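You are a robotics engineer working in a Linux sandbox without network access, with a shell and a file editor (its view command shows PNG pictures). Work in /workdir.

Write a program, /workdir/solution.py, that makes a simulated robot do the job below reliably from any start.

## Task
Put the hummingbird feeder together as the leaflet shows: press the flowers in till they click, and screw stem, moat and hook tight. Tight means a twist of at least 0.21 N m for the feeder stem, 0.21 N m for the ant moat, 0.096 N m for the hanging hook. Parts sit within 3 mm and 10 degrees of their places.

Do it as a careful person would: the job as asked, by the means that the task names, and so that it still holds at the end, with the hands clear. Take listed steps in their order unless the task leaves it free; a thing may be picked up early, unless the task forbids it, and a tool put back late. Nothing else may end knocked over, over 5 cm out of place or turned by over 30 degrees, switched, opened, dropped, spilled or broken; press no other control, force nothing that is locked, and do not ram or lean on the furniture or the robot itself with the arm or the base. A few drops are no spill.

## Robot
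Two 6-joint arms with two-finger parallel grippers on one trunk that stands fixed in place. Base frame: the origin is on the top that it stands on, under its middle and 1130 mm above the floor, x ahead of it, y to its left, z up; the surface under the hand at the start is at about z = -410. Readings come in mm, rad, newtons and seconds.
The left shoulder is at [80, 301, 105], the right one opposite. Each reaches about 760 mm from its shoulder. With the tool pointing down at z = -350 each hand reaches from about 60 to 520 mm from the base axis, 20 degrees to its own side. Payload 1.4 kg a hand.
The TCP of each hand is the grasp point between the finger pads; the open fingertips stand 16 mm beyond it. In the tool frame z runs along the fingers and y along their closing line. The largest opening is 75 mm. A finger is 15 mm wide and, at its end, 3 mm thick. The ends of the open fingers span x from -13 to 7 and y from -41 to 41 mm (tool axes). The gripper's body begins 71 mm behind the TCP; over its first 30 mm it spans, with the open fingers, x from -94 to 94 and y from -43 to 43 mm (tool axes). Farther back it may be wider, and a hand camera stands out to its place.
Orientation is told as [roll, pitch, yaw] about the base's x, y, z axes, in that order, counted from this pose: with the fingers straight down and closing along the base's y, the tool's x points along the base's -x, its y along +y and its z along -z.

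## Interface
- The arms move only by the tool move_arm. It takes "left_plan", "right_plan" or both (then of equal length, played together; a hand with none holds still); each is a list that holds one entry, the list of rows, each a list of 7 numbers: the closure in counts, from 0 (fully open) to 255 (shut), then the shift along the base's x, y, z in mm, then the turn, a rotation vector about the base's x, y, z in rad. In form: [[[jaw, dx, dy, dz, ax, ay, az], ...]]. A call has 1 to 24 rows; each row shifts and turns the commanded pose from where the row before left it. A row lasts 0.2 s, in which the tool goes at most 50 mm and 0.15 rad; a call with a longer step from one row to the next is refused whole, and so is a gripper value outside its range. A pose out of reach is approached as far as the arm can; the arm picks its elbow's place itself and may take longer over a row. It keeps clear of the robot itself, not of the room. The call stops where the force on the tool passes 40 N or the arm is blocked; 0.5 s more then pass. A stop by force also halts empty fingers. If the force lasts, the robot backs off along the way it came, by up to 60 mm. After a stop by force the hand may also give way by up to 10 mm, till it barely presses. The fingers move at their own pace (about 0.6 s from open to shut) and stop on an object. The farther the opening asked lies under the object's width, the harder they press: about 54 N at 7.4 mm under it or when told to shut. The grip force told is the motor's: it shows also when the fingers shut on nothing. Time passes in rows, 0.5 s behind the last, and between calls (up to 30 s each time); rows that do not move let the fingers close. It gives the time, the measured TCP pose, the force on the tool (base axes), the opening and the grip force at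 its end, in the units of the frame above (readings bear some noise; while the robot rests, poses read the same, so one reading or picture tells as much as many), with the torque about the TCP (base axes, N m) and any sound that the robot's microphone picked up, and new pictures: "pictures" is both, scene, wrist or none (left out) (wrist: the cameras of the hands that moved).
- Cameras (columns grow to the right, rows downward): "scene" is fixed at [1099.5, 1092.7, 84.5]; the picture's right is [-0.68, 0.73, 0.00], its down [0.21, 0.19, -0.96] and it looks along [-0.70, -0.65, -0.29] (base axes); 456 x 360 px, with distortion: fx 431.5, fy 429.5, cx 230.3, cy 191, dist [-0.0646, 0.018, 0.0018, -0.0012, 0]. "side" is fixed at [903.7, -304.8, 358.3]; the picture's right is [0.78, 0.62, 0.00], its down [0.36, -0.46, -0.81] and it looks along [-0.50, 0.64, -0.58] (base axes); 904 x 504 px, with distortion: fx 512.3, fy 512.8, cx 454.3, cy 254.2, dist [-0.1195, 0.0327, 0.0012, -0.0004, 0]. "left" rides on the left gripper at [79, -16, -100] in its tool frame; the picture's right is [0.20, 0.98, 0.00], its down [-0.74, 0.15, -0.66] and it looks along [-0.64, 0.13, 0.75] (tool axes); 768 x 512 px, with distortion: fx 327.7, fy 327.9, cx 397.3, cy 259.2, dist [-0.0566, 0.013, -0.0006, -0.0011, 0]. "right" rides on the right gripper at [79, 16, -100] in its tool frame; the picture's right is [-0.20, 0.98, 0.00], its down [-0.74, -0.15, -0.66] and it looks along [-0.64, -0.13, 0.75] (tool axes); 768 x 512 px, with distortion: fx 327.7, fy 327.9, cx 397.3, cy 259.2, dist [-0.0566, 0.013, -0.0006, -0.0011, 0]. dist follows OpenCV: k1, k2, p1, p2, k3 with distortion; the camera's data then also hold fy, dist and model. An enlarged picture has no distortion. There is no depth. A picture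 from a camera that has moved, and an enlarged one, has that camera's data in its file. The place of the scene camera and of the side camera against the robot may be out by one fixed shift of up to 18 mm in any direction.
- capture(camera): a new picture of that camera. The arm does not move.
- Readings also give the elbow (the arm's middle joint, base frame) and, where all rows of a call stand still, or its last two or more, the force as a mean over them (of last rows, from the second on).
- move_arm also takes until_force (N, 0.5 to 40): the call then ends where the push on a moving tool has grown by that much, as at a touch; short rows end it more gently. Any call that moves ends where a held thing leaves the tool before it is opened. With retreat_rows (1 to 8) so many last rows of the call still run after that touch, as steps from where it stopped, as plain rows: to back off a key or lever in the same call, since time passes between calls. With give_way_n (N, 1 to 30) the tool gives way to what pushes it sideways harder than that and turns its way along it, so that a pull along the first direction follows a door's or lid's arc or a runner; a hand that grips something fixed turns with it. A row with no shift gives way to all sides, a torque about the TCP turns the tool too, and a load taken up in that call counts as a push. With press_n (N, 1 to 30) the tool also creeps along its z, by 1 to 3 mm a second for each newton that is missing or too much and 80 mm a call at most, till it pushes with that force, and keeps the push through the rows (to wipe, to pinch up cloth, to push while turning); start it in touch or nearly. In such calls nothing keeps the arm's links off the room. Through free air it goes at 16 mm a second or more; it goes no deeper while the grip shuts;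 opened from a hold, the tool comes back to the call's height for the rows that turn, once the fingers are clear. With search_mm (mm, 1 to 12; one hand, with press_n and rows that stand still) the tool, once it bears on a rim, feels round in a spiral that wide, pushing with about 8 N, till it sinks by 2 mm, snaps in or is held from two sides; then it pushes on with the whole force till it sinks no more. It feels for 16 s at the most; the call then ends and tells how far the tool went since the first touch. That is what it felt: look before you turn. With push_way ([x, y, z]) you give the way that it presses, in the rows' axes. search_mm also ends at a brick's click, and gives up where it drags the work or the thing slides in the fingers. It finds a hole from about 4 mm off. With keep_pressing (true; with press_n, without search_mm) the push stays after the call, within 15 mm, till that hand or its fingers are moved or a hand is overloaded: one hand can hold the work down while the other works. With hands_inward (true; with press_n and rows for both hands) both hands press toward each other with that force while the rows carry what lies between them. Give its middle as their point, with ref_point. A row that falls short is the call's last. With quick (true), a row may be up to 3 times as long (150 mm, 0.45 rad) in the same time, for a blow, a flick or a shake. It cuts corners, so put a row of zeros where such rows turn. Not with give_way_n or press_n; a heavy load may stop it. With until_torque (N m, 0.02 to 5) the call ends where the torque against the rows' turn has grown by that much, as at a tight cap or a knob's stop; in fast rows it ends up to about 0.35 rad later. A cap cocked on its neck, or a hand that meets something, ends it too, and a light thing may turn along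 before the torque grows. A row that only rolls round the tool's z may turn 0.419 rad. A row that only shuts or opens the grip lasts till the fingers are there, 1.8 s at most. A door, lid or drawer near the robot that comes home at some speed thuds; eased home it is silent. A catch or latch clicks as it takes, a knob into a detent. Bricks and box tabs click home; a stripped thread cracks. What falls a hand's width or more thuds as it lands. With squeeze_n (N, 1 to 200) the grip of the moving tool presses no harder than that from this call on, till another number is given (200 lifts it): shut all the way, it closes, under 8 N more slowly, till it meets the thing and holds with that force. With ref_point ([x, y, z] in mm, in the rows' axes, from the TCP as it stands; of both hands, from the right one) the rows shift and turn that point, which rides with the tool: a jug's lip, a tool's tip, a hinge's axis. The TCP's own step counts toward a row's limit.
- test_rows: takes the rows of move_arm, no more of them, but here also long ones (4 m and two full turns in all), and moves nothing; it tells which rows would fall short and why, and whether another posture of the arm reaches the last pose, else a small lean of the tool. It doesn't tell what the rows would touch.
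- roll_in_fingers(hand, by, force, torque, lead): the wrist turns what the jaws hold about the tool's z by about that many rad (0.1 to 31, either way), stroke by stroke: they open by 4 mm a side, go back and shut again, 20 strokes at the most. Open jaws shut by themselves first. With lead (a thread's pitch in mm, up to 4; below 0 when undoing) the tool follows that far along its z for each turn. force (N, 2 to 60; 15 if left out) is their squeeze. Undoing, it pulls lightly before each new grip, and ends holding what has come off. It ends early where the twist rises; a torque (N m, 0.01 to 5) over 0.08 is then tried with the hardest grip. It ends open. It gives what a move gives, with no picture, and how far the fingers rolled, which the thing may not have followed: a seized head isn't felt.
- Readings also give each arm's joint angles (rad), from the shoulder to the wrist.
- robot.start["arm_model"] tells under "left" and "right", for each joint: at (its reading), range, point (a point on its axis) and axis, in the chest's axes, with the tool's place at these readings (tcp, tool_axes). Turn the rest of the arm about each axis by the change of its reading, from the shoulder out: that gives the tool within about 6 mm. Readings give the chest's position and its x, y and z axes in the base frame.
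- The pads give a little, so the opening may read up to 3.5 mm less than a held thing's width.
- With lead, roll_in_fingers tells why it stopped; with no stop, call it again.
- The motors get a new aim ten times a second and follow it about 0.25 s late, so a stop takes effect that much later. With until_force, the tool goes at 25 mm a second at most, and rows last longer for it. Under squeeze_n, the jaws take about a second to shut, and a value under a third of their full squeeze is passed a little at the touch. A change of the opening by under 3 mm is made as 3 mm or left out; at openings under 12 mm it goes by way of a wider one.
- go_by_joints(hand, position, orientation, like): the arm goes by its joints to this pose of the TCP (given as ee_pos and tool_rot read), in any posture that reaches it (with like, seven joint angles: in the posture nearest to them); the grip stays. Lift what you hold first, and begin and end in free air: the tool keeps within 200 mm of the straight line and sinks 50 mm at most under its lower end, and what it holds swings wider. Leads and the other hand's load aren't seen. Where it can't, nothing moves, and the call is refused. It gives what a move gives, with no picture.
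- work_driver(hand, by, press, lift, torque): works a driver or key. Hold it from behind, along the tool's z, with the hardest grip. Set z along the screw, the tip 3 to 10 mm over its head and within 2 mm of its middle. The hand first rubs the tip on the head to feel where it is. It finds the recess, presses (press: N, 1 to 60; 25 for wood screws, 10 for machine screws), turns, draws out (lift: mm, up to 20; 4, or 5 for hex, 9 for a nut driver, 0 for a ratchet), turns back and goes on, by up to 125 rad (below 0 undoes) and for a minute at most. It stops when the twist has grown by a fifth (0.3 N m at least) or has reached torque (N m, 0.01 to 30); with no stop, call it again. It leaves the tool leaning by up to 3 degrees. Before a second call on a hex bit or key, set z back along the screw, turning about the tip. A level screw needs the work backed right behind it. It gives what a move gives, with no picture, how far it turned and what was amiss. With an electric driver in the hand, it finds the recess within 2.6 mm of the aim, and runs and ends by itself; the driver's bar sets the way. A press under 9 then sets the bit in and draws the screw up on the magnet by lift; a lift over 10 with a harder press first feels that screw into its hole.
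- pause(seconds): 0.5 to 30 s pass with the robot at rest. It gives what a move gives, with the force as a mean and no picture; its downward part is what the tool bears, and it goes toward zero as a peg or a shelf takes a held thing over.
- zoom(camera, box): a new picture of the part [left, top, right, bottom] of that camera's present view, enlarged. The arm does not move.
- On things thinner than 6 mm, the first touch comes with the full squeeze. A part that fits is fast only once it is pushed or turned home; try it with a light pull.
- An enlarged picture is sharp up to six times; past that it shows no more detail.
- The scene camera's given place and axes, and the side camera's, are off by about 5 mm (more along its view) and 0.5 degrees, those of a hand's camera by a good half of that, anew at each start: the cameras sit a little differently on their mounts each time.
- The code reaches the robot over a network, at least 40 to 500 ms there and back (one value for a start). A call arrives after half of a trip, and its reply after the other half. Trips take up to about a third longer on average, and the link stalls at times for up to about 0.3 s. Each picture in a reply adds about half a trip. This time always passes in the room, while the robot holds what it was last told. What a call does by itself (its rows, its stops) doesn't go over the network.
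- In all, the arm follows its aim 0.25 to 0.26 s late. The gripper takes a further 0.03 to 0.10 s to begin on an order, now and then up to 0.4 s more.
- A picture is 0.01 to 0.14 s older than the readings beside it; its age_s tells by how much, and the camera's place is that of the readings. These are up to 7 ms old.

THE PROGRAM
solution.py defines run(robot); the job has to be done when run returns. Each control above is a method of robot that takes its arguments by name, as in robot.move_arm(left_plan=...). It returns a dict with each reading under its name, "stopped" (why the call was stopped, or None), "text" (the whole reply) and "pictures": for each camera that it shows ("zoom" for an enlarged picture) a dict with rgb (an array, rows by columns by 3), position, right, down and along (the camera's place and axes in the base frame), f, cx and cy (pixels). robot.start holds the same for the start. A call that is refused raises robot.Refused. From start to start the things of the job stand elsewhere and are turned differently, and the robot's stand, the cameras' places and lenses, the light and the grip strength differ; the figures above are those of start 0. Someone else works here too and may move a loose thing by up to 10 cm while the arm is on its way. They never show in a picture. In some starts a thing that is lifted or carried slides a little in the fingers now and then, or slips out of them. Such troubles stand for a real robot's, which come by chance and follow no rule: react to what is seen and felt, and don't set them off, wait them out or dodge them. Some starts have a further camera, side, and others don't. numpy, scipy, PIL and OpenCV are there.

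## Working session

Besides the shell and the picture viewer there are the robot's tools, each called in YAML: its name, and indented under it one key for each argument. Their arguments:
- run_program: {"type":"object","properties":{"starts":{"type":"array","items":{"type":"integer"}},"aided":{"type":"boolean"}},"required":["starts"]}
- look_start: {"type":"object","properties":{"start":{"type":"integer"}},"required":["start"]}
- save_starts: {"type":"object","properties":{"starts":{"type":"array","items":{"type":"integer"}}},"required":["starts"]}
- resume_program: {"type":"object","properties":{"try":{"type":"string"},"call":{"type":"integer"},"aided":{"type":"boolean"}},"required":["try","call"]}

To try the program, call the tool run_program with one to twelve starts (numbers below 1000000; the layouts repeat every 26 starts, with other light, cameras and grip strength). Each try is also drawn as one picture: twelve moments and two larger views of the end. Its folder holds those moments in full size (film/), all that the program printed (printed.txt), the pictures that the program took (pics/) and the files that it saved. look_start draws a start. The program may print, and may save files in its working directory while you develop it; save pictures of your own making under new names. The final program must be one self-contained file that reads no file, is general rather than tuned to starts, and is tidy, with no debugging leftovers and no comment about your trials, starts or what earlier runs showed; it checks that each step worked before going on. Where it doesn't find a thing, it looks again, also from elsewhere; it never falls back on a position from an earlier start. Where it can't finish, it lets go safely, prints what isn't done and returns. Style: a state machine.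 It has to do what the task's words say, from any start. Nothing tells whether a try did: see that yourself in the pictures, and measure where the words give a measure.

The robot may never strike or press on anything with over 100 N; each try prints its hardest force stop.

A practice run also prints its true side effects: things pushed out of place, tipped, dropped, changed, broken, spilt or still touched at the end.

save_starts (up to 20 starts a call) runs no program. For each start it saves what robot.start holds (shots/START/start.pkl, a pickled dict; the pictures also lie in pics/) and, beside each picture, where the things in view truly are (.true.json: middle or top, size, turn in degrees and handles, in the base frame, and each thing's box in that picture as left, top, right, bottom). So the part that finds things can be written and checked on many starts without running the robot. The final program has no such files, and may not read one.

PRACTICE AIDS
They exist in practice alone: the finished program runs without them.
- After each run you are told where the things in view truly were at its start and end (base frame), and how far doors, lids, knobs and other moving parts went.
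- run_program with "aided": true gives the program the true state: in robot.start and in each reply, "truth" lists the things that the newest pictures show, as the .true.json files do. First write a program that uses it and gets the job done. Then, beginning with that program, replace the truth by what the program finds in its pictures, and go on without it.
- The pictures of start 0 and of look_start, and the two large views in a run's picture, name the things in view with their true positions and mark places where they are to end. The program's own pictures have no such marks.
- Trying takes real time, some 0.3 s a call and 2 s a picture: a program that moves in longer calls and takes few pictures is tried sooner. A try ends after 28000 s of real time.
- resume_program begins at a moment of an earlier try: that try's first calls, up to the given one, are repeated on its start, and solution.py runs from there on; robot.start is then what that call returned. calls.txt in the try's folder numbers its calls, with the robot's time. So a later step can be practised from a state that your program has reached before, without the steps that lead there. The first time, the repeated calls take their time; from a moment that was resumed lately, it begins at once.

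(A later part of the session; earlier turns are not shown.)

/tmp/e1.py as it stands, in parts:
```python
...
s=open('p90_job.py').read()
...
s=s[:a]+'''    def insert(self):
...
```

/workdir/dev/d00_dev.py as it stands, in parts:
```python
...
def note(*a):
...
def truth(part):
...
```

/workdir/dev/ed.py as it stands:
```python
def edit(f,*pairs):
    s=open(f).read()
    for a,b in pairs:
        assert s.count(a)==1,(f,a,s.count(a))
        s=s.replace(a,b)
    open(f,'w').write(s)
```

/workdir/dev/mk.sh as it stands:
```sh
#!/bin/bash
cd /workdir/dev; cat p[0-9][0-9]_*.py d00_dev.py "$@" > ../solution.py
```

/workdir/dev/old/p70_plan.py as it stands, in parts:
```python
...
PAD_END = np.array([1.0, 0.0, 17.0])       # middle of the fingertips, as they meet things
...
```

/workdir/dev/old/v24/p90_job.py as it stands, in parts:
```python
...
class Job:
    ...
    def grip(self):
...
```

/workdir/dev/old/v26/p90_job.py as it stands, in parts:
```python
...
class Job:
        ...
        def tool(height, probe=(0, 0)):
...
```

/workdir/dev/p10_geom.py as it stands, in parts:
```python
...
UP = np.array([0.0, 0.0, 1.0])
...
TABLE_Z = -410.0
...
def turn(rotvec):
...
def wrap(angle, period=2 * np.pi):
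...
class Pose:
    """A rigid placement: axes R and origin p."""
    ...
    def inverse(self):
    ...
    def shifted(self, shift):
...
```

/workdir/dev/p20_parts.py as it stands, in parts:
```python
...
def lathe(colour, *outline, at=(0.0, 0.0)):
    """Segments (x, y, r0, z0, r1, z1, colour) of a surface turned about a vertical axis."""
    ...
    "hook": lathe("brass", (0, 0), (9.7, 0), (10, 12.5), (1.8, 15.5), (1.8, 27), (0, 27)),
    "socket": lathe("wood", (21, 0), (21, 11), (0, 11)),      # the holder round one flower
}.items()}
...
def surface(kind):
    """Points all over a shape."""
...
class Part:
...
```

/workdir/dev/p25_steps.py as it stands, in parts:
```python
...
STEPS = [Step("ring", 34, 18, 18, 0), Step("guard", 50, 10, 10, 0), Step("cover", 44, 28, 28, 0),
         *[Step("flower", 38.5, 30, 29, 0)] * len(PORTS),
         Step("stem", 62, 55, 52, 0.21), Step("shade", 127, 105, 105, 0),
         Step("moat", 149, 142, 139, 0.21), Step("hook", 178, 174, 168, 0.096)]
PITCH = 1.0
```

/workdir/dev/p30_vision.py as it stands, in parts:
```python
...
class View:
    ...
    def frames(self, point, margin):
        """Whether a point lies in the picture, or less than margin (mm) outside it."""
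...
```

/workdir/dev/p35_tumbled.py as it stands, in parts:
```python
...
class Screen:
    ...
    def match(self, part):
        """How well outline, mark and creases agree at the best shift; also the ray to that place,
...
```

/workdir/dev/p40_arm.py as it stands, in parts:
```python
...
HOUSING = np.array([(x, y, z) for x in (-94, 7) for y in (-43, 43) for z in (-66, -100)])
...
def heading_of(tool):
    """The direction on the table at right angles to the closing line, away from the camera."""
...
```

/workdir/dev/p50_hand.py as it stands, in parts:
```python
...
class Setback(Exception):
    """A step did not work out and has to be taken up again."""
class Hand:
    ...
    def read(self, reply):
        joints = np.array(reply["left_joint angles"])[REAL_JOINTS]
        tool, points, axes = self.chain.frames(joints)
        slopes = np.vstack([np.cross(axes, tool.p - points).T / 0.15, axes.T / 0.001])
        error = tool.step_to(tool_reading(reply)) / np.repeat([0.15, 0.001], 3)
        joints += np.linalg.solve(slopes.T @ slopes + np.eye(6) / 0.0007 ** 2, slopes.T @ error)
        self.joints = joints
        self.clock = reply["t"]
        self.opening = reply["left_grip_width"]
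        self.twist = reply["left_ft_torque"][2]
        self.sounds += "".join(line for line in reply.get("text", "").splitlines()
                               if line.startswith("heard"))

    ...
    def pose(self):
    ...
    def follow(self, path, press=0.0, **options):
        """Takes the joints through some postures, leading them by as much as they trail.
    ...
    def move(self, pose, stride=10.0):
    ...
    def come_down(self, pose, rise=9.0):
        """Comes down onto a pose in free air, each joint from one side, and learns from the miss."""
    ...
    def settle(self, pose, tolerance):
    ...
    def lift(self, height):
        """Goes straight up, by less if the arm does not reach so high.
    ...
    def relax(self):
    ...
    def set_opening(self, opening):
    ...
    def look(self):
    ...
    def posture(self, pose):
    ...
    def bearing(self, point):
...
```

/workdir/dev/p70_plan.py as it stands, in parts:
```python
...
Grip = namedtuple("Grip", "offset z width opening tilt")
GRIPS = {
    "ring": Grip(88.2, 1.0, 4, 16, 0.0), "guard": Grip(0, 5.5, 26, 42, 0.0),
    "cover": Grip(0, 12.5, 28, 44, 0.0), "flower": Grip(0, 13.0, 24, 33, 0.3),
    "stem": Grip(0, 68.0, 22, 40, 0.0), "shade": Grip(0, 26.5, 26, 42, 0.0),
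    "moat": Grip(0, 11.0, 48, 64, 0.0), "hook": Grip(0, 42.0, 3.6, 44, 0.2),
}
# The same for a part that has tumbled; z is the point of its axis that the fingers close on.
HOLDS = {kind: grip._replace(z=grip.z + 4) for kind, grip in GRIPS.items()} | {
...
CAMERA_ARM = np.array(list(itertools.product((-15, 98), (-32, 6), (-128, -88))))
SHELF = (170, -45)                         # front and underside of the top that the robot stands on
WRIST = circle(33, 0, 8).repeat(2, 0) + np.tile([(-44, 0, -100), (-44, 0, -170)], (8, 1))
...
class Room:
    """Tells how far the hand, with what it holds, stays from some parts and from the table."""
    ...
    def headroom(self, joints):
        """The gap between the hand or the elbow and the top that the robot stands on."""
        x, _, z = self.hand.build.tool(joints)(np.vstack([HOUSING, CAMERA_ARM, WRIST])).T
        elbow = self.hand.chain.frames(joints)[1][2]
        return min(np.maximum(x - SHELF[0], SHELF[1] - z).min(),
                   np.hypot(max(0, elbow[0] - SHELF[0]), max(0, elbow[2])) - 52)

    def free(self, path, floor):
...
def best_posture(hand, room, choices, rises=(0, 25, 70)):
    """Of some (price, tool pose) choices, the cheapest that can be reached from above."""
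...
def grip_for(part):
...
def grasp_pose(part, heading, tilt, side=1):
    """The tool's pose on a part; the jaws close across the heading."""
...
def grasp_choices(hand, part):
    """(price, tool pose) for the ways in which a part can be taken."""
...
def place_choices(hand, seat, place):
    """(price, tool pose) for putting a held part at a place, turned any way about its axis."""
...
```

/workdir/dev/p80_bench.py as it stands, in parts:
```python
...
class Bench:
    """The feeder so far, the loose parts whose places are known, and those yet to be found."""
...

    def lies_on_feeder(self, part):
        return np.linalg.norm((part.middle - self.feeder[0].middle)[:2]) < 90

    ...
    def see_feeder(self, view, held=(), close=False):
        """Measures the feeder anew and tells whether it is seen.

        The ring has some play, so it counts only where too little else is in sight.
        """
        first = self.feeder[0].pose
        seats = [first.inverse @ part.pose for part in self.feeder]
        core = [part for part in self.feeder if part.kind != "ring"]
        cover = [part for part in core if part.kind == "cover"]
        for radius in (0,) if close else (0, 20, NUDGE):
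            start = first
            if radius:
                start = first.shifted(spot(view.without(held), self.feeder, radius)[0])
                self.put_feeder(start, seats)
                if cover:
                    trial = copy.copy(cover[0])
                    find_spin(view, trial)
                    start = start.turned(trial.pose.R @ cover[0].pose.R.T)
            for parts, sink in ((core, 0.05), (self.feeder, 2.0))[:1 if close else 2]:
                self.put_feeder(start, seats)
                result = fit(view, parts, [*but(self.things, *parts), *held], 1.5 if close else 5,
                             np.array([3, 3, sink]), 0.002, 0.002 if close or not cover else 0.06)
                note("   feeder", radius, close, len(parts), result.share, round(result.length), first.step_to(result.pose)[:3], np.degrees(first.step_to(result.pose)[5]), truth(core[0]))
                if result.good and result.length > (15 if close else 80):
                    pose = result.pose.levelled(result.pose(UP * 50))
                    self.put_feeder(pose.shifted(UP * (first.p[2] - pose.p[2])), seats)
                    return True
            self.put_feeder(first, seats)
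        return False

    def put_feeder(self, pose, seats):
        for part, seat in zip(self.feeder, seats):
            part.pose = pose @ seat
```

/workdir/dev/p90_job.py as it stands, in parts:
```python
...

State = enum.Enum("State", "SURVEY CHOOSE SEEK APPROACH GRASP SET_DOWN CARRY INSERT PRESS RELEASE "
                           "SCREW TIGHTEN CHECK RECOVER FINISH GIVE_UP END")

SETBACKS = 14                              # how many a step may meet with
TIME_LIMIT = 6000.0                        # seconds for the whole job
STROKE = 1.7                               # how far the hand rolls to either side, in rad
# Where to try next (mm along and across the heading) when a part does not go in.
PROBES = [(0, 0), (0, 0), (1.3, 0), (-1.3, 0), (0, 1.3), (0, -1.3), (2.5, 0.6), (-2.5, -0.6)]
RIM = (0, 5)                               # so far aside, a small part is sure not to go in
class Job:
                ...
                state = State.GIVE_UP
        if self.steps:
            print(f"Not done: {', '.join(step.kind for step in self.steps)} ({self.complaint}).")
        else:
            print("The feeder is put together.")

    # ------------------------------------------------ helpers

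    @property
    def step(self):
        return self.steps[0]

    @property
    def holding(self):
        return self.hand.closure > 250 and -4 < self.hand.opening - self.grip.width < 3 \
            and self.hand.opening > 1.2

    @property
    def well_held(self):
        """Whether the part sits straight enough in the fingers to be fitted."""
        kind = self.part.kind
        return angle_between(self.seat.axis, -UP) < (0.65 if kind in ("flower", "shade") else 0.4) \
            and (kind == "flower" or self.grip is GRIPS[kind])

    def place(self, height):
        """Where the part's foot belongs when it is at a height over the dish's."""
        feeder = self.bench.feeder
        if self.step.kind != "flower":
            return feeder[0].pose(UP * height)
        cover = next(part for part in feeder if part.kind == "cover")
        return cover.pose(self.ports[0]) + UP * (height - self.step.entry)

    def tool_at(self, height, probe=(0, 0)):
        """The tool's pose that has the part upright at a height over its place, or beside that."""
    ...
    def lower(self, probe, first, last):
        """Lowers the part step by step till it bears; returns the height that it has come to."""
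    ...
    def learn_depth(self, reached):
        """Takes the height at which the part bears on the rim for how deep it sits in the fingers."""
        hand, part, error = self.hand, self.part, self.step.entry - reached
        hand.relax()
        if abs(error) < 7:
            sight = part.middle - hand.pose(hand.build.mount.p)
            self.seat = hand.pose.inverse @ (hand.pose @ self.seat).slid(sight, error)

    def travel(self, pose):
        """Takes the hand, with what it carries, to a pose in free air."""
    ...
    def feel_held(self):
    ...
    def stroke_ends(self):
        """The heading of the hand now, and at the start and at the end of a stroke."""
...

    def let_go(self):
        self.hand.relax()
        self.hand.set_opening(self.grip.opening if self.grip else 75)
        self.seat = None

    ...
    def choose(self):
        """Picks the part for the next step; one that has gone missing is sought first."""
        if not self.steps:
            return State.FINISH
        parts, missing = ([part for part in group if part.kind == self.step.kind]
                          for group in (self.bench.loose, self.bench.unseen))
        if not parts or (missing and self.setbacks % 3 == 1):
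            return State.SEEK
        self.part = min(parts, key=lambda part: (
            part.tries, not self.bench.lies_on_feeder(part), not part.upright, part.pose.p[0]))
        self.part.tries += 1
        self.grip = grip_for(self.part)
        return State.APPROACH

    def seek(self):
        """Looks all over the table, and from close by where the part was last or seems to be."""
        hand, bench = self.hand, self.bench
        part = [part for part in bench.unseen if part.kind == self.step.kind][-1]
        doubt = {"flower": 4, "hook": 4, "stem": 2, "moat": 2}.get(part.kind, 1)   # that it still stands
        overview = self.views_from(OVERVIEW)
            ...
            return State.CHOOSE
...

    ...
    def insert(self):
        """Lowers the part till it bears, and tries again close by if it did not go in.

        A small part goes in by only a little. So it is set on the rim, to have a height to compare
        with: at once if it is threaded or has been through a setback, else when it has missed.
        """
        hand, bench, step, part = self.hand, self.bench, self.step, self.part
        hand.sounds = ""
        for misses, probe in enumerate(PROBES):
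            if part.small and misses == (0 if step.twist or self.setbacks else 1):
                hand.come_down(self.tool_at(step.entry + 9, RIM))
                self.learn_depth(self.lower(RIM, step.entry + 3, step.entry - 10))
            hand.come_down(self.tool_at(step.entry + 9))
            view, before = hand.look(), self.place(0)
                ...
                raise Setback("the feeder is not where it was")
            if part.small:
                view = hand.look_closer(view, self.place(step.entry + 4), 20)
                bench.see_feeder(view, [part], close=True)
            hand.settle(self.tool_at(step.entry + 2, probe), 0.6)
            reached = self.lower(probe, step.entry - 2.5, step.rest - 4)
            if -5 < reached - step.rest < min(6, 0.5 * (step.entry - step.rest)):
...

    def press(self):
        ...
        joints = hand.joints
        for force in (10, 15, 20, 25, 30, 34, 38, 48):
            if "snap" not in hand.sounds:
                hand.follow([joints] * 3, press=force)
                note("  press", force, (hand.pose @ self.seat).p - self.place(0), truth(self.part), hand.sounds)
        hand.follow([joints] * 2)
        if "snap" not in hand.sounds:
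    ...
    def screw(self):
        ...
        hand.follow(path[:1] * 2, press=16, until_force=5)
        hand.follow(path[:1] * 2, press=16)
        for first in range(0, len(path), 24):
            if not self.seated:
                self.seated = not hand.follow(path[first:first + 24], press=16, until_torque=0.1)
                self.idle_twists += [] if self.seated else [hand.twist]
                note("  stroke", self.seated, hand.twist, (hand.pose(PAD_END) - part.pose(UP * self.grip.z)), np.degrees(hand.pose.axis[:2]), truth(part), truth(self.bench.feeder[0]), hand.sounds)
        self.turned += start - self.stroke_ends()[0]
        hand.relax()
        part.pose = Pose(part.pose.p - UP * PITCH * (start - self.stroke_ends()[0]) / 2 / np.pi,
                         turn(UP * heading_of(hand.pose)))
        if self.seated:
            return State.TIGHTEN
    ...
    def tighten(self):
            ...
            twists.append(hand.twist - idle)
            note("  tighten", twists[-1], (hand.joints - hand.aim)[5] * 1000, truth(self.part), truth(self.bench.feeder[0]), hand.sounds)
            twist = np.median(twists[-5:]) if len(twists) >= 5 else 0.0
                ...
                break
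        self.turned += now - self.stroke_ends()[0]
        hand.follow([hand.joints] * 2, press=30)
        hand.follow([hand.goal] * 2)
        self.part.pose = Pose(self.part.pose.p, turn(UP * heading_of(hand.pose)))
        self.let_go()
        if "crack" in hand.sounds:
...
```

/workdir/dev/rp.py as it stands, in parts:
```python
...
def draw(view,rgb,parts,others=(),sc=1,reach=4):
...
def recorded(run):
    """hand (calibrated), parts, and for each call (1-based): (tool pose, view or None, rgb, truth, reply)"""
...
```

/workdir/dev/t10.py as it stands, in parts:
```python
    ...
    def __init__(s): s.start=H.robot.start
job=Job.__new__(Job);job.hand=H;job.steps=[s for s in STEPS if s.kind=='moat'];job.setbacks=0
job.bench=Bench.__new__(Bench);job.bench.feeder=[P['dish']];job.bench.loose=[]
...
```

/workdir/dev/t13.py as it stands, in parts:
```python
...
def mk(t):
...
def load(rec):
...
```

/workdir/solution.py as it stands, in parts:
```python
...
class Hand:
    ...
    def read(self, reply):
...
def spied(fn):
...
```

```bash
cd /workdir/dev; cat > t17.py <<'EOF'
import re,os,sys,pickle,numpy as np
for d in sorted(os.listdir('../runs')):
    if d[:3] not in sys.argv[1:]: continue
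    st,calls,*_=pickle.load(open('../runs/'+d+'/calls.pkl','rb'))
    out=[];cur=[];pr=[]
    for l in open('../runs/'+d+'/notes.txt'):
        m=re.match(r'\[(\d+)\] == (\w+) (\w+)',l)
        if m and m[2]=='TIGHTEN': kind=m[3]
        t=re.match(r'\[(\d+)\]\s+tighten (\S+)',l)
        p=re.match(r'\[(\d+)\]\s+press (\S+).*snap',l)
        if p: pr.append('%s:%.0f'%(p[2],np.linalg.norm(calls[int(p[1])-2][2]['left_ft_force'])))
        if t: cur.append(calls[int(t[1])-1][2]['left_ft_force'])
        elif cur:
            c=np.array(cur)
            if len(c)>9: out.append('%s %s max%.0f'%(kind[0],c[-5:].mean(0).round(),np.linalg.norm(c,axis=1).max()))
            cur=[]
    print(d,' | '.join(out),' '.join(pr))
EOF
python t17.py 027
```

```text
027_start173 s [ 2.  0. 25.] max26 | m [ 0.  2. 24.] max26 | h [ 1.  0. 27.] max28 30:12 48:21 38:19 15:6 25:13 25:7
027_start180 s [-0.  1. 28.] max29 | m [-0. -0. 28.] max30 | h [ 0.  0. 30.] max31 34:24 25:14 34:22 25:12 25:14 25:13
027_start183 s [ 0.  1. 26.] max28 | m [-0. -0. 28.] max29 | h [-0.  1. 27.] max28 25:14 34:23 34:24 30:19 30:14 25:12
027_start186 s [-1. -0. 28.] max30 | m [-0.  1. 28.] max30 | h [-1. -1. 29.] max29 30:20 25:15 30:21 25:16 25:15 30:18
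027_start189 s [ 0. -1. 27.] max29 | m [-1. -0. 31.] max32 | h [-1. -1. 28.] max29 30:18 25:11 34:24 25:13 25:14 30:16
027_start192 s [-1.  0. 28.] max29 | m [-1. -1. 31.] max33 | h [-1.  1. 28.] max30 20:11 20:10 25:12 30:16 38:24 30:22
027_start195 s [ 1.  0. 27.] max29 | m [-1.  1. 28.] max32 | h [ 0.  0. 30.] max30 25:12 30:17 25:13 30:15 30:19 34:21
027_start197 s [-0.  1. 27.] max28 | m [ 1.  0. 25.] max27 | h [ 1. -0. 28.] max29 38:23 25:14 25:12 30:14 30:15 30:15
027_start199 s [ 1.  2. 24.] max25 | m [ 1.  4. 19.] max24 | h [ 0. -0. 27.] max29 30:14 25:11 20:7 25:12 48:20
027_start205 s [-3.  0. 35.] max36 | m [ 0.  1. 31.] max32 | h [-2.  0. 31.] max32 30:23 30:20 34:25 30:22 25:16 25:20
027_start207 s [-2. -0. 28.] max33 | m [ 2.  0. 32.] max35 | h [-2. -2. 31.] max34 25:14 25:19 34:23 30:19 30:16 30:21
027_start210 s [ 0.  0. 27.] max28 | m [ 1.  0. 27.] max29 | h [ 0.  0. 30.] max31 48:25 30:14 30:17 34:16 20:5 38:22
```

```bash
cd /workdir/dev; cat > /tmp/e2.py <<'EOF'
import sys; sys.path.insert(0,'/workdir/dev')
from ed import edit
edit('p80_bench.py',
('''        The ring has some play, so it counts only where too little else is in sight.
''','''        The ring and the shade have some play. So the ring counts only where too little else is in
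        sight, and so does the shade once the moat is on.
'''),
('''        core = [part for part in self.feeder if part.kind != "ring"]
''','''        playing = ["ring"] + ["shade" for part in self.feeder if part.kind == "moat"]
        core = [part for part in self.feeder if part.kind not in playing]
'''))
EOF
python /tmp/e2.py; cat > t18.py <<'EOF'
from t13 import *
ims=[]
for run in sys.argv[1:]:
    L=[r for r in pickle.load(open('looks_%s.pkl'%run,'rb')) if r['part'][0]=='hook']
    for rec in L:
        v,rgb,F,p=load(rec)
        if not rec['close']:
            B=Bench.__new__(Bench);B.feeder=[mk(t) for t in rec['feeder']];B.loose=[]
        ok=B.see_feeder(v,[p],rec['close'])
        T={t['name'].split()[-1]:np.array(t['centre']) for t in rec['truth']}
        print(run,rec['call'],rec['close'],ok,'old',(F[0].pose.p-p.pose.p)[:2],'new',(B.feeder[0].pose.p-p.pose.p)[:2],'true',(T['moat']-T['hook'])[:2])
        if rec['close'] and rec is [r for r in L if r['close']][1%len([r for r in L if r['close']])]: ims.append(draw(v,rgb,[q for q in B.feeder if q.kind in('moat','shade')]+[p]))
cv2.imwrite('/workdir/pics/s1.png',np.hstack(ims[:2])[:,:,::-1])
EOF
python t18.py 27_195 27_173 | sed 's/ T(.*//' | cut -c1-150 | head -80
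```

```text
[0]    feeder 0 False 11 0.97 171 [ 0.16 -0.79 -0.  ] 0.00 
27_195 813 False True old [4.23 1.53] new [3.74 1.58] true [4. 1.]
[0]    feeder 0 False 11 0.96 162 [-0.59  0.21  0.  ] -0.00 
27_195 821 False True old [0.06 0.63] new [-0.44  0.68] true [-1.  1.]
[0]    feeder 0 True 11 1.00 108 [0.01 0.37 0.03] -0.00 
27_195 822 True True old [1.36 1.04] new [-0.49  1.01] true [-1.  1.]
[0]    feeder 0 False 11 1.00 168 [-1.63 -0.24 -0.  ] 0.00 
27_195 827 False True old [-0.07 -1.45] new [-0.58 -1.29] true [-1. -1.]
[0]    feeder 0 True 11 1.00 108 [-0.08  0.23  0.03] -0.00 
27_195 828 True True old [-0.2  -0.77] new [-0.71 -1.09] true [-1. -1.]
[0]    feeder 0 False 11 0.98 165 [-0.59 -0.47 -0.  ] -0.00 
27_195 833 False True old [-0.01 -0.69] new [-0.6  -0.65] true [-1. -1.]
[0]    feeder 0 True 11 1.00 111 [0.09 0.23 0.03] -0.00 
27_195 834 True True old [ 1.2  -0.28] new [-0.58 -0.44] true [-1. -1.]
[0]    feeder 0 False 11 0.98 168 [-1.45 -0.48  0.  ] -0.00 
27_195 840 False True old [-0.06 -0.85] new [-0.64 -0.69] true [-1. -1.]
[0]    feeder 0 True 11 0.89 99 [-0.21  0.41  0.02] -0.00 
27_195 841 True True old [ 1.24 -0.52] new [-0.87 -0.34] true [-1. -1.]
[0]    feeder 0 False 11 0.96 165 [-2.2  -0.02  0.  ] -0.00 
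27_195 849 False True old [-1.34  0.67] new [-1.87  0.71] true [-2.  1.]
[0]    feeder 0 True 11 1.00 111 [0.06 0.3  0.03] -0.00 
27_195 850 True True old [-0.13  1.05] new [-1.88  0.99] true [-2.  1.]
[0]    feeder 0 False 11 0.95 162 [-1.54 -0.88 -0.  ] -0.00 
27_195 858 False True old [-1.04 -0.88] new [-1.55 -0.75] true [-2. -1.]
[0]    feeder 0 True 11 1.00 114 [0.08 0.24 0.03] -0.00 
27_195 859 True True old [ 0.23 -0.45] new [-1.55 -0.55] true [-2. -1.]
[0]    feeder 0 False 11 1.00 162 [-1.62  0.15  0.  ] -0.00 
27_195 864 False True old [0.44 0.29] new [-0.14  0.37] true [-1.  0.]
[0]    feeder 0 True 11 0.88 90 [0.18 0.23 0.02] -0.00 
27_195 865 True True old [1.7  0.69] new [0.02 0.59] true [-1.  0.]
[0]    feeder 0 False 11 0.98 168 [-1.94 -0.33 -0.  ] 0.00 
27_195 870 False True old [-1.17 -0.82] new [-1.66 -0.72] true [-2. -1.]
[0]    feeder 0 True 11 1.00 111 [0.05 0.25 0.03] -0.00 
27_195 871 True True old [ 0.06 -0.45] new [-1.68 -0.5 ] true [-2. -1.]
[0]    feeder 0 False 11 0.95 177 [-1.16  1.22 -0.  ] -0.26 
27_173 794 False True old [1.35 2.99] new [-0.08  3.23] true [-1.  3.]
[0]    feeder 0 False 11 0.94 153 [-1.06  0.   -0.  ] -0.12 
27_173 802 False True old [2.23 0.63] new [0.76 0.87] true [-1.  0.]
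[0]    feeder 0 True 11 1.00 99 [-0.4  -0.05 -0.  ] -0.00 
27_173 803 True True old [2.23 0.63] new [0.31 0.81] true [-1.  0.]
[0]    feeder 0 False 11 1.00 165 [-1.58  0.23 -0.  ] -0.54 
27_173 809 False True old [0.94 0.06] new [-0.66  0.32] true [-2.  0.]
[0]    feeder 0 True 11 1.00 105 [-0.31 -0.07 -0.01] -0.00 
27_173 810 True True old [0.94 0.06] new [-1.04  0.24] true [-2.  0.]
[0]    feeder 0 False 11 0.96 159 [-1.4   0.36 -0.  ] -0.34 
27_173 815 False True old [-0.18  1.17] new [-1.67  1.38] true [-3.  1.]
[0]    feeder 0 True 11 1.00 108 [-0.37 -0.1  -0.01] 0.00 
27_173 816 True True old [-0.18  1.17] new [-2.12  1.28] true [-3.  1.]
[0]    feeder 0 False 11 0.93 153 [-1.55  0.02 -0.  ] -0.89 
27_173 822 False True old [ 2.18 -0.1 ] new [0.63 0.14] true [-1.  0.]
[0]    feeder 0 True 11 1.00 99 [-0.44 -0.11 -0.01] 0.00 
27_173 823 True True old [3.05 0.34] new [0.12 0.04] true [-1.  0.]
[0]    feeder 0 False 11 0.96 165 [-2.56  0.12 -0.  ] -0.55 
27_173 829 False True old [-1.8  -0.31] new [-3.23 -0.09] true [-5.  0.]
[0]    feeder 0 True 11 1.00 117 [-0.33 -0.14 -0.01] 0.00 
27_173 830 True True old [-1.8  -0.31] new [-3.66 -0.21] true [-5.  0.]
[0]    feeder 0 False 11 0.96 162 [-1.08 -0.1  -0.01] -0.53 
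27_173 835 False True old [-0.46  0.97] new [-1.95  1.14] true [-4.  2.]
[0]    feeder 0 True 11 1.00 111 [-0.38 -0.15 -0.01] 0.00 
27_173 836 True True old [-0.46  0.97] new [-2.43  1.01] true [-4.  2.]
[0]    feeder 0 False 11 1.00 162 [-1.45  0.66 -0.  ] -0.16 
27_173 844 False True old [1.16 0.99] new [-0.32  1.17] true [-2.  1.]
[0]    feeder 0 True 11 1.00 105 [-0.33 -0.04 -0.  ] -0.00 
27_173 845 True True old [1.16 0.99] new [-0.72  1.12] true [-2.  1.]
[0]    feeder 0 False 11 1.00 162 [-1.59 -0.03 -0.  ] -0.39 
27_173 853 False True old [0.08 1.24] new [-1.45  1.39] true [-3.  2.]
[0]    feeder 0 True 11 1.00 105 [-0.38 -0.05 -0.01] -0.00 
27_173 854 True True old [0.08 1.24] new [-1.89  1.34] true [-3.  2.]
```

View /workdir/pics/s1.png

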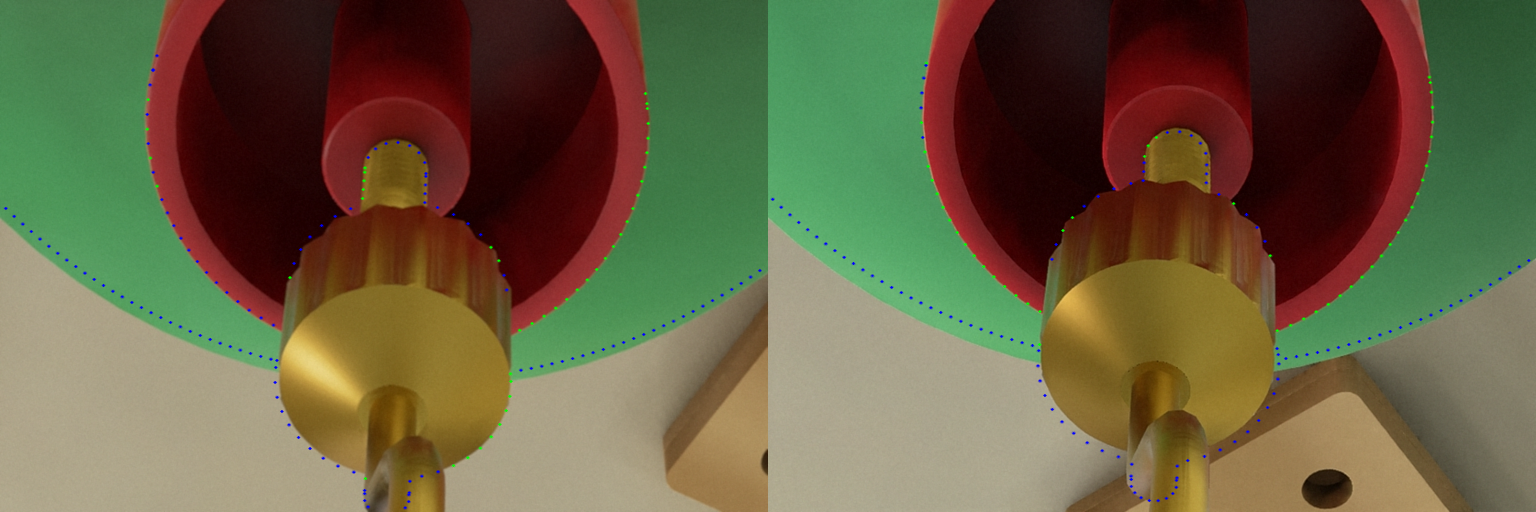

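```bash
cd /workdir/dev; cat > /tmp/e3.py <<'EOF'
import sys; sys.path.insert(0,'/workdir/dev')
from ed import edit
edit('p20_parts.py',
('''    "socket": lathe(''','''    "stud": stud(0, 10),                                      # the feeder's top, at any stage
    "socket": lathe('''))
edit('p50_hand.py',
('''        self.twist = reply["left_ft_torque"][2]
''','''        self.push, self.twist = reply["left_ft_force"][2], reply["left_ft_torque"][2]
'''))
edit('p70_plan.py',
('''"hook": Grip(0, 42.0, 3.6, 44, 0.2),
''','''"hook": Grip(0, 42.0, 3.6, 44, 0.2),
    "stud": Grip(0, 2.0, 5.8, 24, 0.0),
'''),
('''        """The gap between the hand or the elbow and the top that the robot stands on."""
        x, _, z = self.hand.build.tool(joints)(np.vstack([HOUSING, CAMERA_ARM, WRIST])).T
        elbow = self.hand.chain.frames(joints)[1][2]
        return min(np.maximum(x - SHELF[0], SHELF[1] - z).min(),
                   np.hypot(max(0, elbow[0] - SHELF[0]), max(0, elbow[2])) - 52)
''','''        """The gap between the hand, the elbow or the wrist and the top that the robot stands on."""
        x, _, z = self.hand.build.tool(joints)(np.vstack([HOUSING, CAMERA_ARM, WRIST])).T
        motors = np.maximum(0, self.hand.chain.frames(joints)[1][2:4] - [SHELF[0], 0, 0])
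        return min(np.maximum(x - SHELF[0], SHELF[1] - z).min(),
                   np.min(np.hypot(motors[:, 0], motors[:, 2]) - [52, 48]))
'''))
edit('p80_bench.py',
('''    def lies_on_feeder(self, part):''','''    @property
    def stud(self):
        return Part("stud", Pose([*self.feeder[0].pose.p[:2], self.top - 10]))

    def way_out(self):
        """The shift that takes the feeder to a roomy place well before the robot's shelf."""
        here = self.feeder[0].pose.p
        points = np.vstack([part.pose(surface(part.kind)) for part in self.loose + self.holder] + [UP])

        def merit(shift):
            room = np.linalg.norm((points - here - shift)[:, :2], axis=1).min()
            return min(room, 125) - 0.05 * np.linalg.norm(shift)

        return max((np.array([x - here[0], y, 0]) for x in (320, 340, 360) for y in range(-80, 81, 20)),
                   key=merit)

    def lies_on_feeder(self, part):'''),
('''    def put_feeder(self, pose, seats):''','''    def shift_feeder(self, shift):
        for part in self.feeder:
            part.pose = part.pose.shifted(shift * [1, 1, 0])

    def put_feeder(self, pose, seats):'''))
edit('p90_job.py',
('''"SURVEY CHOOSE SEEK APPROACH GRASP SET_DOWN CARRY INSERT PRESS RELEASE "
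                           "SCREW''','''"SURVEY CHOOSE MAKE_ROOM SEEK APPROACH GRASP SET_DOWN CARRY INSERT PRESS "
                           "RELEASE SCREW'''),
('''PROBES = [(0, 0), (0, 0), (1.3, 0), (-1.3, 0), (0, 1.3), (0, -1.3), (2.5, 0.6), (-2.5, -0.6)]''',
 '''PROBES = [(0, 0), (-1.2, 0), (0, 0), (1.2, 0), (0, -1.3), (0, 1.3), (-2.4, -0.6), (2.4, 0.6)]'''),
('''STROKE = 1.7 ''','''ROOM = 110                                 # how far before the robot's shelf the feeder has to stand
STROKE = 1.7 '''),
('''        if abs(error) < 7:''','''        if abs(error) < (9.5 if part.small else 6):'''),
('''    def let_go(self):''','''    def count_stroke(self, start):
        """Notes how far the part has turned since a heading, and where the feeder has slid to."""
        hand, part, angle = self.hand, self.part, start - self.stroke_ends()[0]
        self.turned += angle
        self.bench.shift_feeder(hand.pose(PAD_END) - part.pose.p)
        part.pose = Pose(part.pose.p - UP * PITCH * angle / 2 / np.pi, turn(UP * heading_of(hand.pose)))

    def let_go(self):'''),
('''        parts, missing = (''','''        if self.bench.stud.pose.p[0] < SHELF[0] + ROOM and self.setbacks < SETBACKS / 2:
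            return State.MAKE_ROOM
        parts, missing = ('''),
('''    def seek(self):
''','''    def make_room(self):
        """Takes the feeder by the stud on its top and moves it out from under the robot's shelf."""
        hand, bench, stud = self.hand, self.bench, self.bench.stud
        self.grip = grip_for(stud)
        hand.set_opening(self.grip.opening)
        pose = best_posture(hand, Room(hand, bench.obstacles, self.grip.opening),
                            grasp_choices(hand, stud), (0, 40))
        if pose is None:
            raise Setback("the hand cannot get at the feeder")
        self.travel(pose.shifted(UP * 25))
        if not bench.see_feeder(hand.look()) or np.linalg.norm(bench.stud.pose.p - stud.pose.p) > 10:
            raise Setback("the feeder is not where it was")
        pose, way = pose.shifted(bench.stud.pose.p - stud.pose.p), bench.way_out()
        hand.settle(pose, 1.0)
        hand.set_opening(0)
        note("stud", hand.opening, way, truth(bench.feeder[0]))
        if not self.holding:
            raise Setback("the fingers missed the feeder")
        for shift, stride in ((UP * 8, 3), (way + UP * 8, 5), (way - UP * 2, 2)):
            hand.move(pose.shifted(shift), stride)
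            note("  shifted", hand.pose.p - pose.p, truth(bench.feeder[0]))
        bench.shift_feeder(hand.pose.p - pose.p)
        self.let_go()
        hand.lift(45)
        if not bench.see_feeder(hand.look()) or bench.stud.pose.p[0] < SHELF[0] + ROOM:
            raise Setback("the feeder has not come along")
        return State.CHOOSE

    def seek(self):
'''),
('''        A small part goes in by only a little. So it is set on the rim, to have a height to compare
        with: at once if it is threaded or has been through a setback, else when it has missed.
        """''','''        A small part goes in by only a little, so it is first set on the rim for comparison.
        """'''),
('''        for misses, probe in enumerate(PROBES):
            if part.small and misses == (0 if step.twist or self.setbacks else 1):
                hand.come_down(self.tool_at(step.entry + 9, RIM))
                self.learn_depth(self.lower(RIM, step.entry + 3, step.entry - 10))
''','''        if part.small:
            hand.come_down(self.tool_at(step.entry + 9, RIM))
            self.learn_depth(self.lower(RIM, step.entry + 2, step.entry - 13))
        for probe in PROBES:
'''),
('''        for force in (10, 15, 20, 25, 30, 34, 38, 48):
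            if "snap" not in hand.sounds:
                hand.follow([joints] * 3, press=force)
                note("  press", force, (hand.pose @ self.seat).p - self.place(0), truth(self.part), hand.sounds)
''','''        for force in range(10, 70, 5):
            if "snap" in hand.sounds or not hand.follow([joints] * 3, press=force):
                break
            note("  press", force, hand.push, (hand.pose @ self.seat).p - self.place(0), truth(self.part), hand.sounds)
'''),
('''        self.turned += start - self.stroke_ends()[0]
        hand.relax()
        part.pose = Pose(part.pose.p - UP * PITCH * (start - self.stroke_ends()[0]) / 2 / np.pi,
                         turn(UP * heading_of(hand.pose)))
''','''        hand.relax()
        self.count_stroke(start)
'''),
('''        hand.follow(path[:1] * 2, press=16)
        for joints in path:
            hand.follow([joints] * 2, press=30)
''','''        hand.follow(path[:1] * 2, press=16)
        press = 28.0
        for joints in path:
            hand.follow([joints] * 2, press=press)
            press = np.clip(press + 0.3 * (31 - hand.push), 20, 50)
'''),
('''note("  tighten", twists[-1], (hand.joints - hand.aim)[5] * 1000, truth(self.part), truth(self.bench.feeder[0]), hand.sounds)''',
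 '''note("  tighten", twists[-1], (hand.joints - hand.aim)[5] * 1000, truth(self.part), truth(self.bench.feeder[0]), hand.sounds, press, hand.push)'''),
('''        self.turned += now - self.stroke_ends()[0]
        hand.follow([hand.joints] * 2, press=30)
        hand.follow([hand.goal] * 2)
        self.part.pose = Pose(self.part.pose.p, turn(UP * heading_of(hand.pose)))
''','''        hand.follow([hand.joints] * 2, press=press)
        hand.follow([hand.goal] * 2)
        self.count_stroke(now)
'''))
EOF
python /tmp/e3.py; cat > t19.py <<'EOF'
from rp import *
import io,contextlib
with contextlib.redirect_stdout(io.StringIO()): H,P,C,get=recorded('27_192')
def show(pose):
    if pose is None: return '   none  '
    return 'y%+4d t%+3d'%(np.degrees(wrap(heading_of(pose)-H.bearing(pose.p))),np.degrees(np.arcsin(-pose.R[2,0])))
for x,y in ((235,300),(250,340),(265,300),(280,300),(280,373),(295,300),(310,373)):
    print(x,y);F=[Part('dish',Pose([x,y,TABLE_Z]))];o1=o2=''
    for st in STEPS[:4]+STEPS[9:]:
        top=max(p.pose.p[2]+p.height for p in F);stud=Part('stud',Pose([x,y,top-10]))
        o1+=' | '+show(best_posture(H,Room(H,F,24),grasp_choices(H,stud),(0,40)))
        g=GRIPS[st.kind];place=Pose([x,y,TABLE_Z+st.home]).shifted(np.array([-40,0,0])*(st.kind=='flower'));part=Part(st.kind,place)
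        o2+=' '+st.kind[:3]+':'
        for tilt in {'ring':(0,),'guard':(0,15),'cover':(0,),'flower':(17,),'stem':(0,30),'shade':(20,35,45),'moat':(15,30),'hook':(10,30)}[st.kind]:
            seat=grasp_pose(part,0,np.radians(tilt)).inverse@place
            near=[p for p in F if st.kind!='flower' or p.kind!='cover']
            r=best_posture(H,Room(H,near,g.width+8),place_choices(H,seat,place));o2+=show(r)[:5]+','
        if st.twist:
            R=Room(H,F,g.opening);o2+='roll%d'%min(R.headroom(H.posture(grasp_pose(part,H.bearing(place.p)+a,0).shifted(UP*z))) for a in (-1.6,-.8,0,.8,1.7) for z in (0,45))
        F.append(part)
    print('   stud',o1);print('  ',o2)
EOF
python t19.py
```

```text
235 300
   stud  | y  +0 t +0 | y  +0 t +0 | y  +0 t +0 | y  +0 t +0 | y  +0 t +0 | y  +0 t +0 | y  +0 t +0 | y  +0 t +5
    rin:y -38, gua:y +29,y -91, cov:y  +0, flo:   no, ste:y  +0,y +92,roll10 sha:y -91,   no,   no, moa:y -91,y +92,roll10 hoo:y +75,y +92,roll-31
250 340
   stud  | y  +0 t +0 | y  +0 t +0 | y  +0 t +0 | y  +0 t +0 | y  +0 t +0 | y  +0 t +0 | y  +0 t +0 | y +44 t +0
    rin:y -36, gua:y  +0,y +45, cov:y  +0, flo:   no, ste:y  +0,y +77,roll16 sha:y +61,y +77,y +78, moa:y +30,y +77,roll16 hoo:y +60,y +61,roll-18
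265 300
   stud  | y  +0 t +0 | y  +0 t +0 | y  +0 t +0 | y  +0 t +0 | y  +0 t +0 | y  +0 t +0 | y  +0 t +0 | y +44 t +0
    rin:y -23, gua:y  +0,y +45, cov:y  +0, flo:y+106, ste:y  +0,y -77,roll40 sha:y -45,y -77,y -78, moa:y  +0,y -77,roll25 hoo:y +60,y -77,roll-1
280 300
   stud  | y  +0 t +0 | y  +0 t +0 | y  +0 t +0 | y  +0 t +0 | y  +0 t +0 | y  +0 t +0 | y  +0 t +0 | y  +0 t +0
    rin:y -21, gua:y  +0,y +30, cov:y  +0, flo:y +76, ste:y  +0,y -61,roll55 sha:y  +0,y -62,y -77, moa:y  +0,y -61,roll25 hoo:y +45,y +61,roll13
280 373
   stud  | y  +0 t +0 | y  +0 t +0 | y  +0 t +0 | y  +0 t +0 | y  +0 t +0 | y  +0 t +0 | y  +0 t +0 | y  +0 t +0
    rin:y -20, gua:y  +0,y +15, cov:y  +0, flo:y +76, ste:y  +0,y +46,roll41 sha:y  +0,y +61,y +62, moa:y  +0,y +46,roll25 hoo:y +30,y +46,roll9
295 300
   stud  | y  +0 t +0 | y  +0 t +0 | y  +0 t +0 | y  +0 t +0 | y  +0 t +0 | y  +0 t +0 | y  +0 t +0 | y  +0 t +0
    rin:y -20, gua:y  +0,y  +0, cov:y  +0, flo:y +45, ste:y  +0,y -46,roll55 sha:y  +0,y -61,y -62, moa:y  +0,y -46,roll28 hoo:y +30,y -61,roll28
310 373
   stud  | y  +0 t +0 | y  +0 t +0 | y  +0 t +0 | y  +0 t +0 | y  +0 t +0 | y  +0 t +0 | y  +0 t +0 | y  +0 t +0
    rin:y -18, gua:y  +0,y  +0, cov:y  +0, flo:y  +0, ste:y  +0,y -30,roll55 sha:y  +0,y +46,y +46, moa:y  +0,y +15,roll39 hoo:y  +0,y +30,roll39
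```

```bash
cd /workdir/dev; sed -i 's/^ROOM = 110 /ROOM = 115 /' p90_job.py; cat > dx.py <<'EOF'
class Tester(Job):
    def __init__(s,robot):
        super().__init__(robot)
        s.rng=np.random.default_rng(int(robot.start['right_ee_pos'][0]*10)+int(abs(robot.start['left_ee_pos'][1])*10))
        s.shove=int(s.rng.choice([13,13,13,10,4,2,1,0,0,0]))
        s.drops={int(s.rng.choice([13,13,12,12,11,3,3,2,1,8]))}
    def choose(s):
        if s.steps and len(s.steps)==s.shove:
            s.shove=None;b=s.bench;way=np.array([(250 if len(s.steps)==13 else 268)-b.feeder[0].pose.p[0],0,0]);b.way_out=lambda:way
            note('SHOVE',len(s.steps))
            try: s.make_room()
            finally: del b.way_out
        return super().choose()
    def carry(s):
        hand=s.hand
        if len(s.steps) in s.drops:
            s.drops.remove(len(s.steps));more=s.rng.choice([0,0,30,60])
            if more: hand.lift(more)
            note('DROP',s.step.kind,more)
            hand.set_opening(s.grip.opening);hand.set_opening(0);s.feel_held()
        return super().carry()
TIME_LIMIT=3300
run=spied(lambda robot:(Tester if 'truth' in robot.start else Job)(robot).run())
EOF
./mk.sh dx.py; python -c "
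import ast;ast.parse(open('/workdir/solution.py').read())"; sed -i 's/job.steps=/job.turned=0;job.steps=/' t10.py; cat >> t10.py <<'EOF'
job.bench.feeder.append(job.part);job.bench.holder=[];job.count_stroke(0.5);print(job.turned,job.bench.way_out(),job.bench.stud.pose.p)
EOF
python t10.py | tail -2; timeout 400 python replay.py 27_210 | tail -3 | cut -c1-200
```

```text
[ 1.18 -0.04 27.76]
0.5000040743542664 [44.47  0.    0.  ] [ 275.53  370.59 -232.32]
[46] SHOVE 13
[49]   down [  3.66 225.65  -9.3 ] [0. 0. 0. 0. 0. 0.] [-1.  1. -1. -1. -1. -1.]
diverged at 50: move_arm vs capture
```

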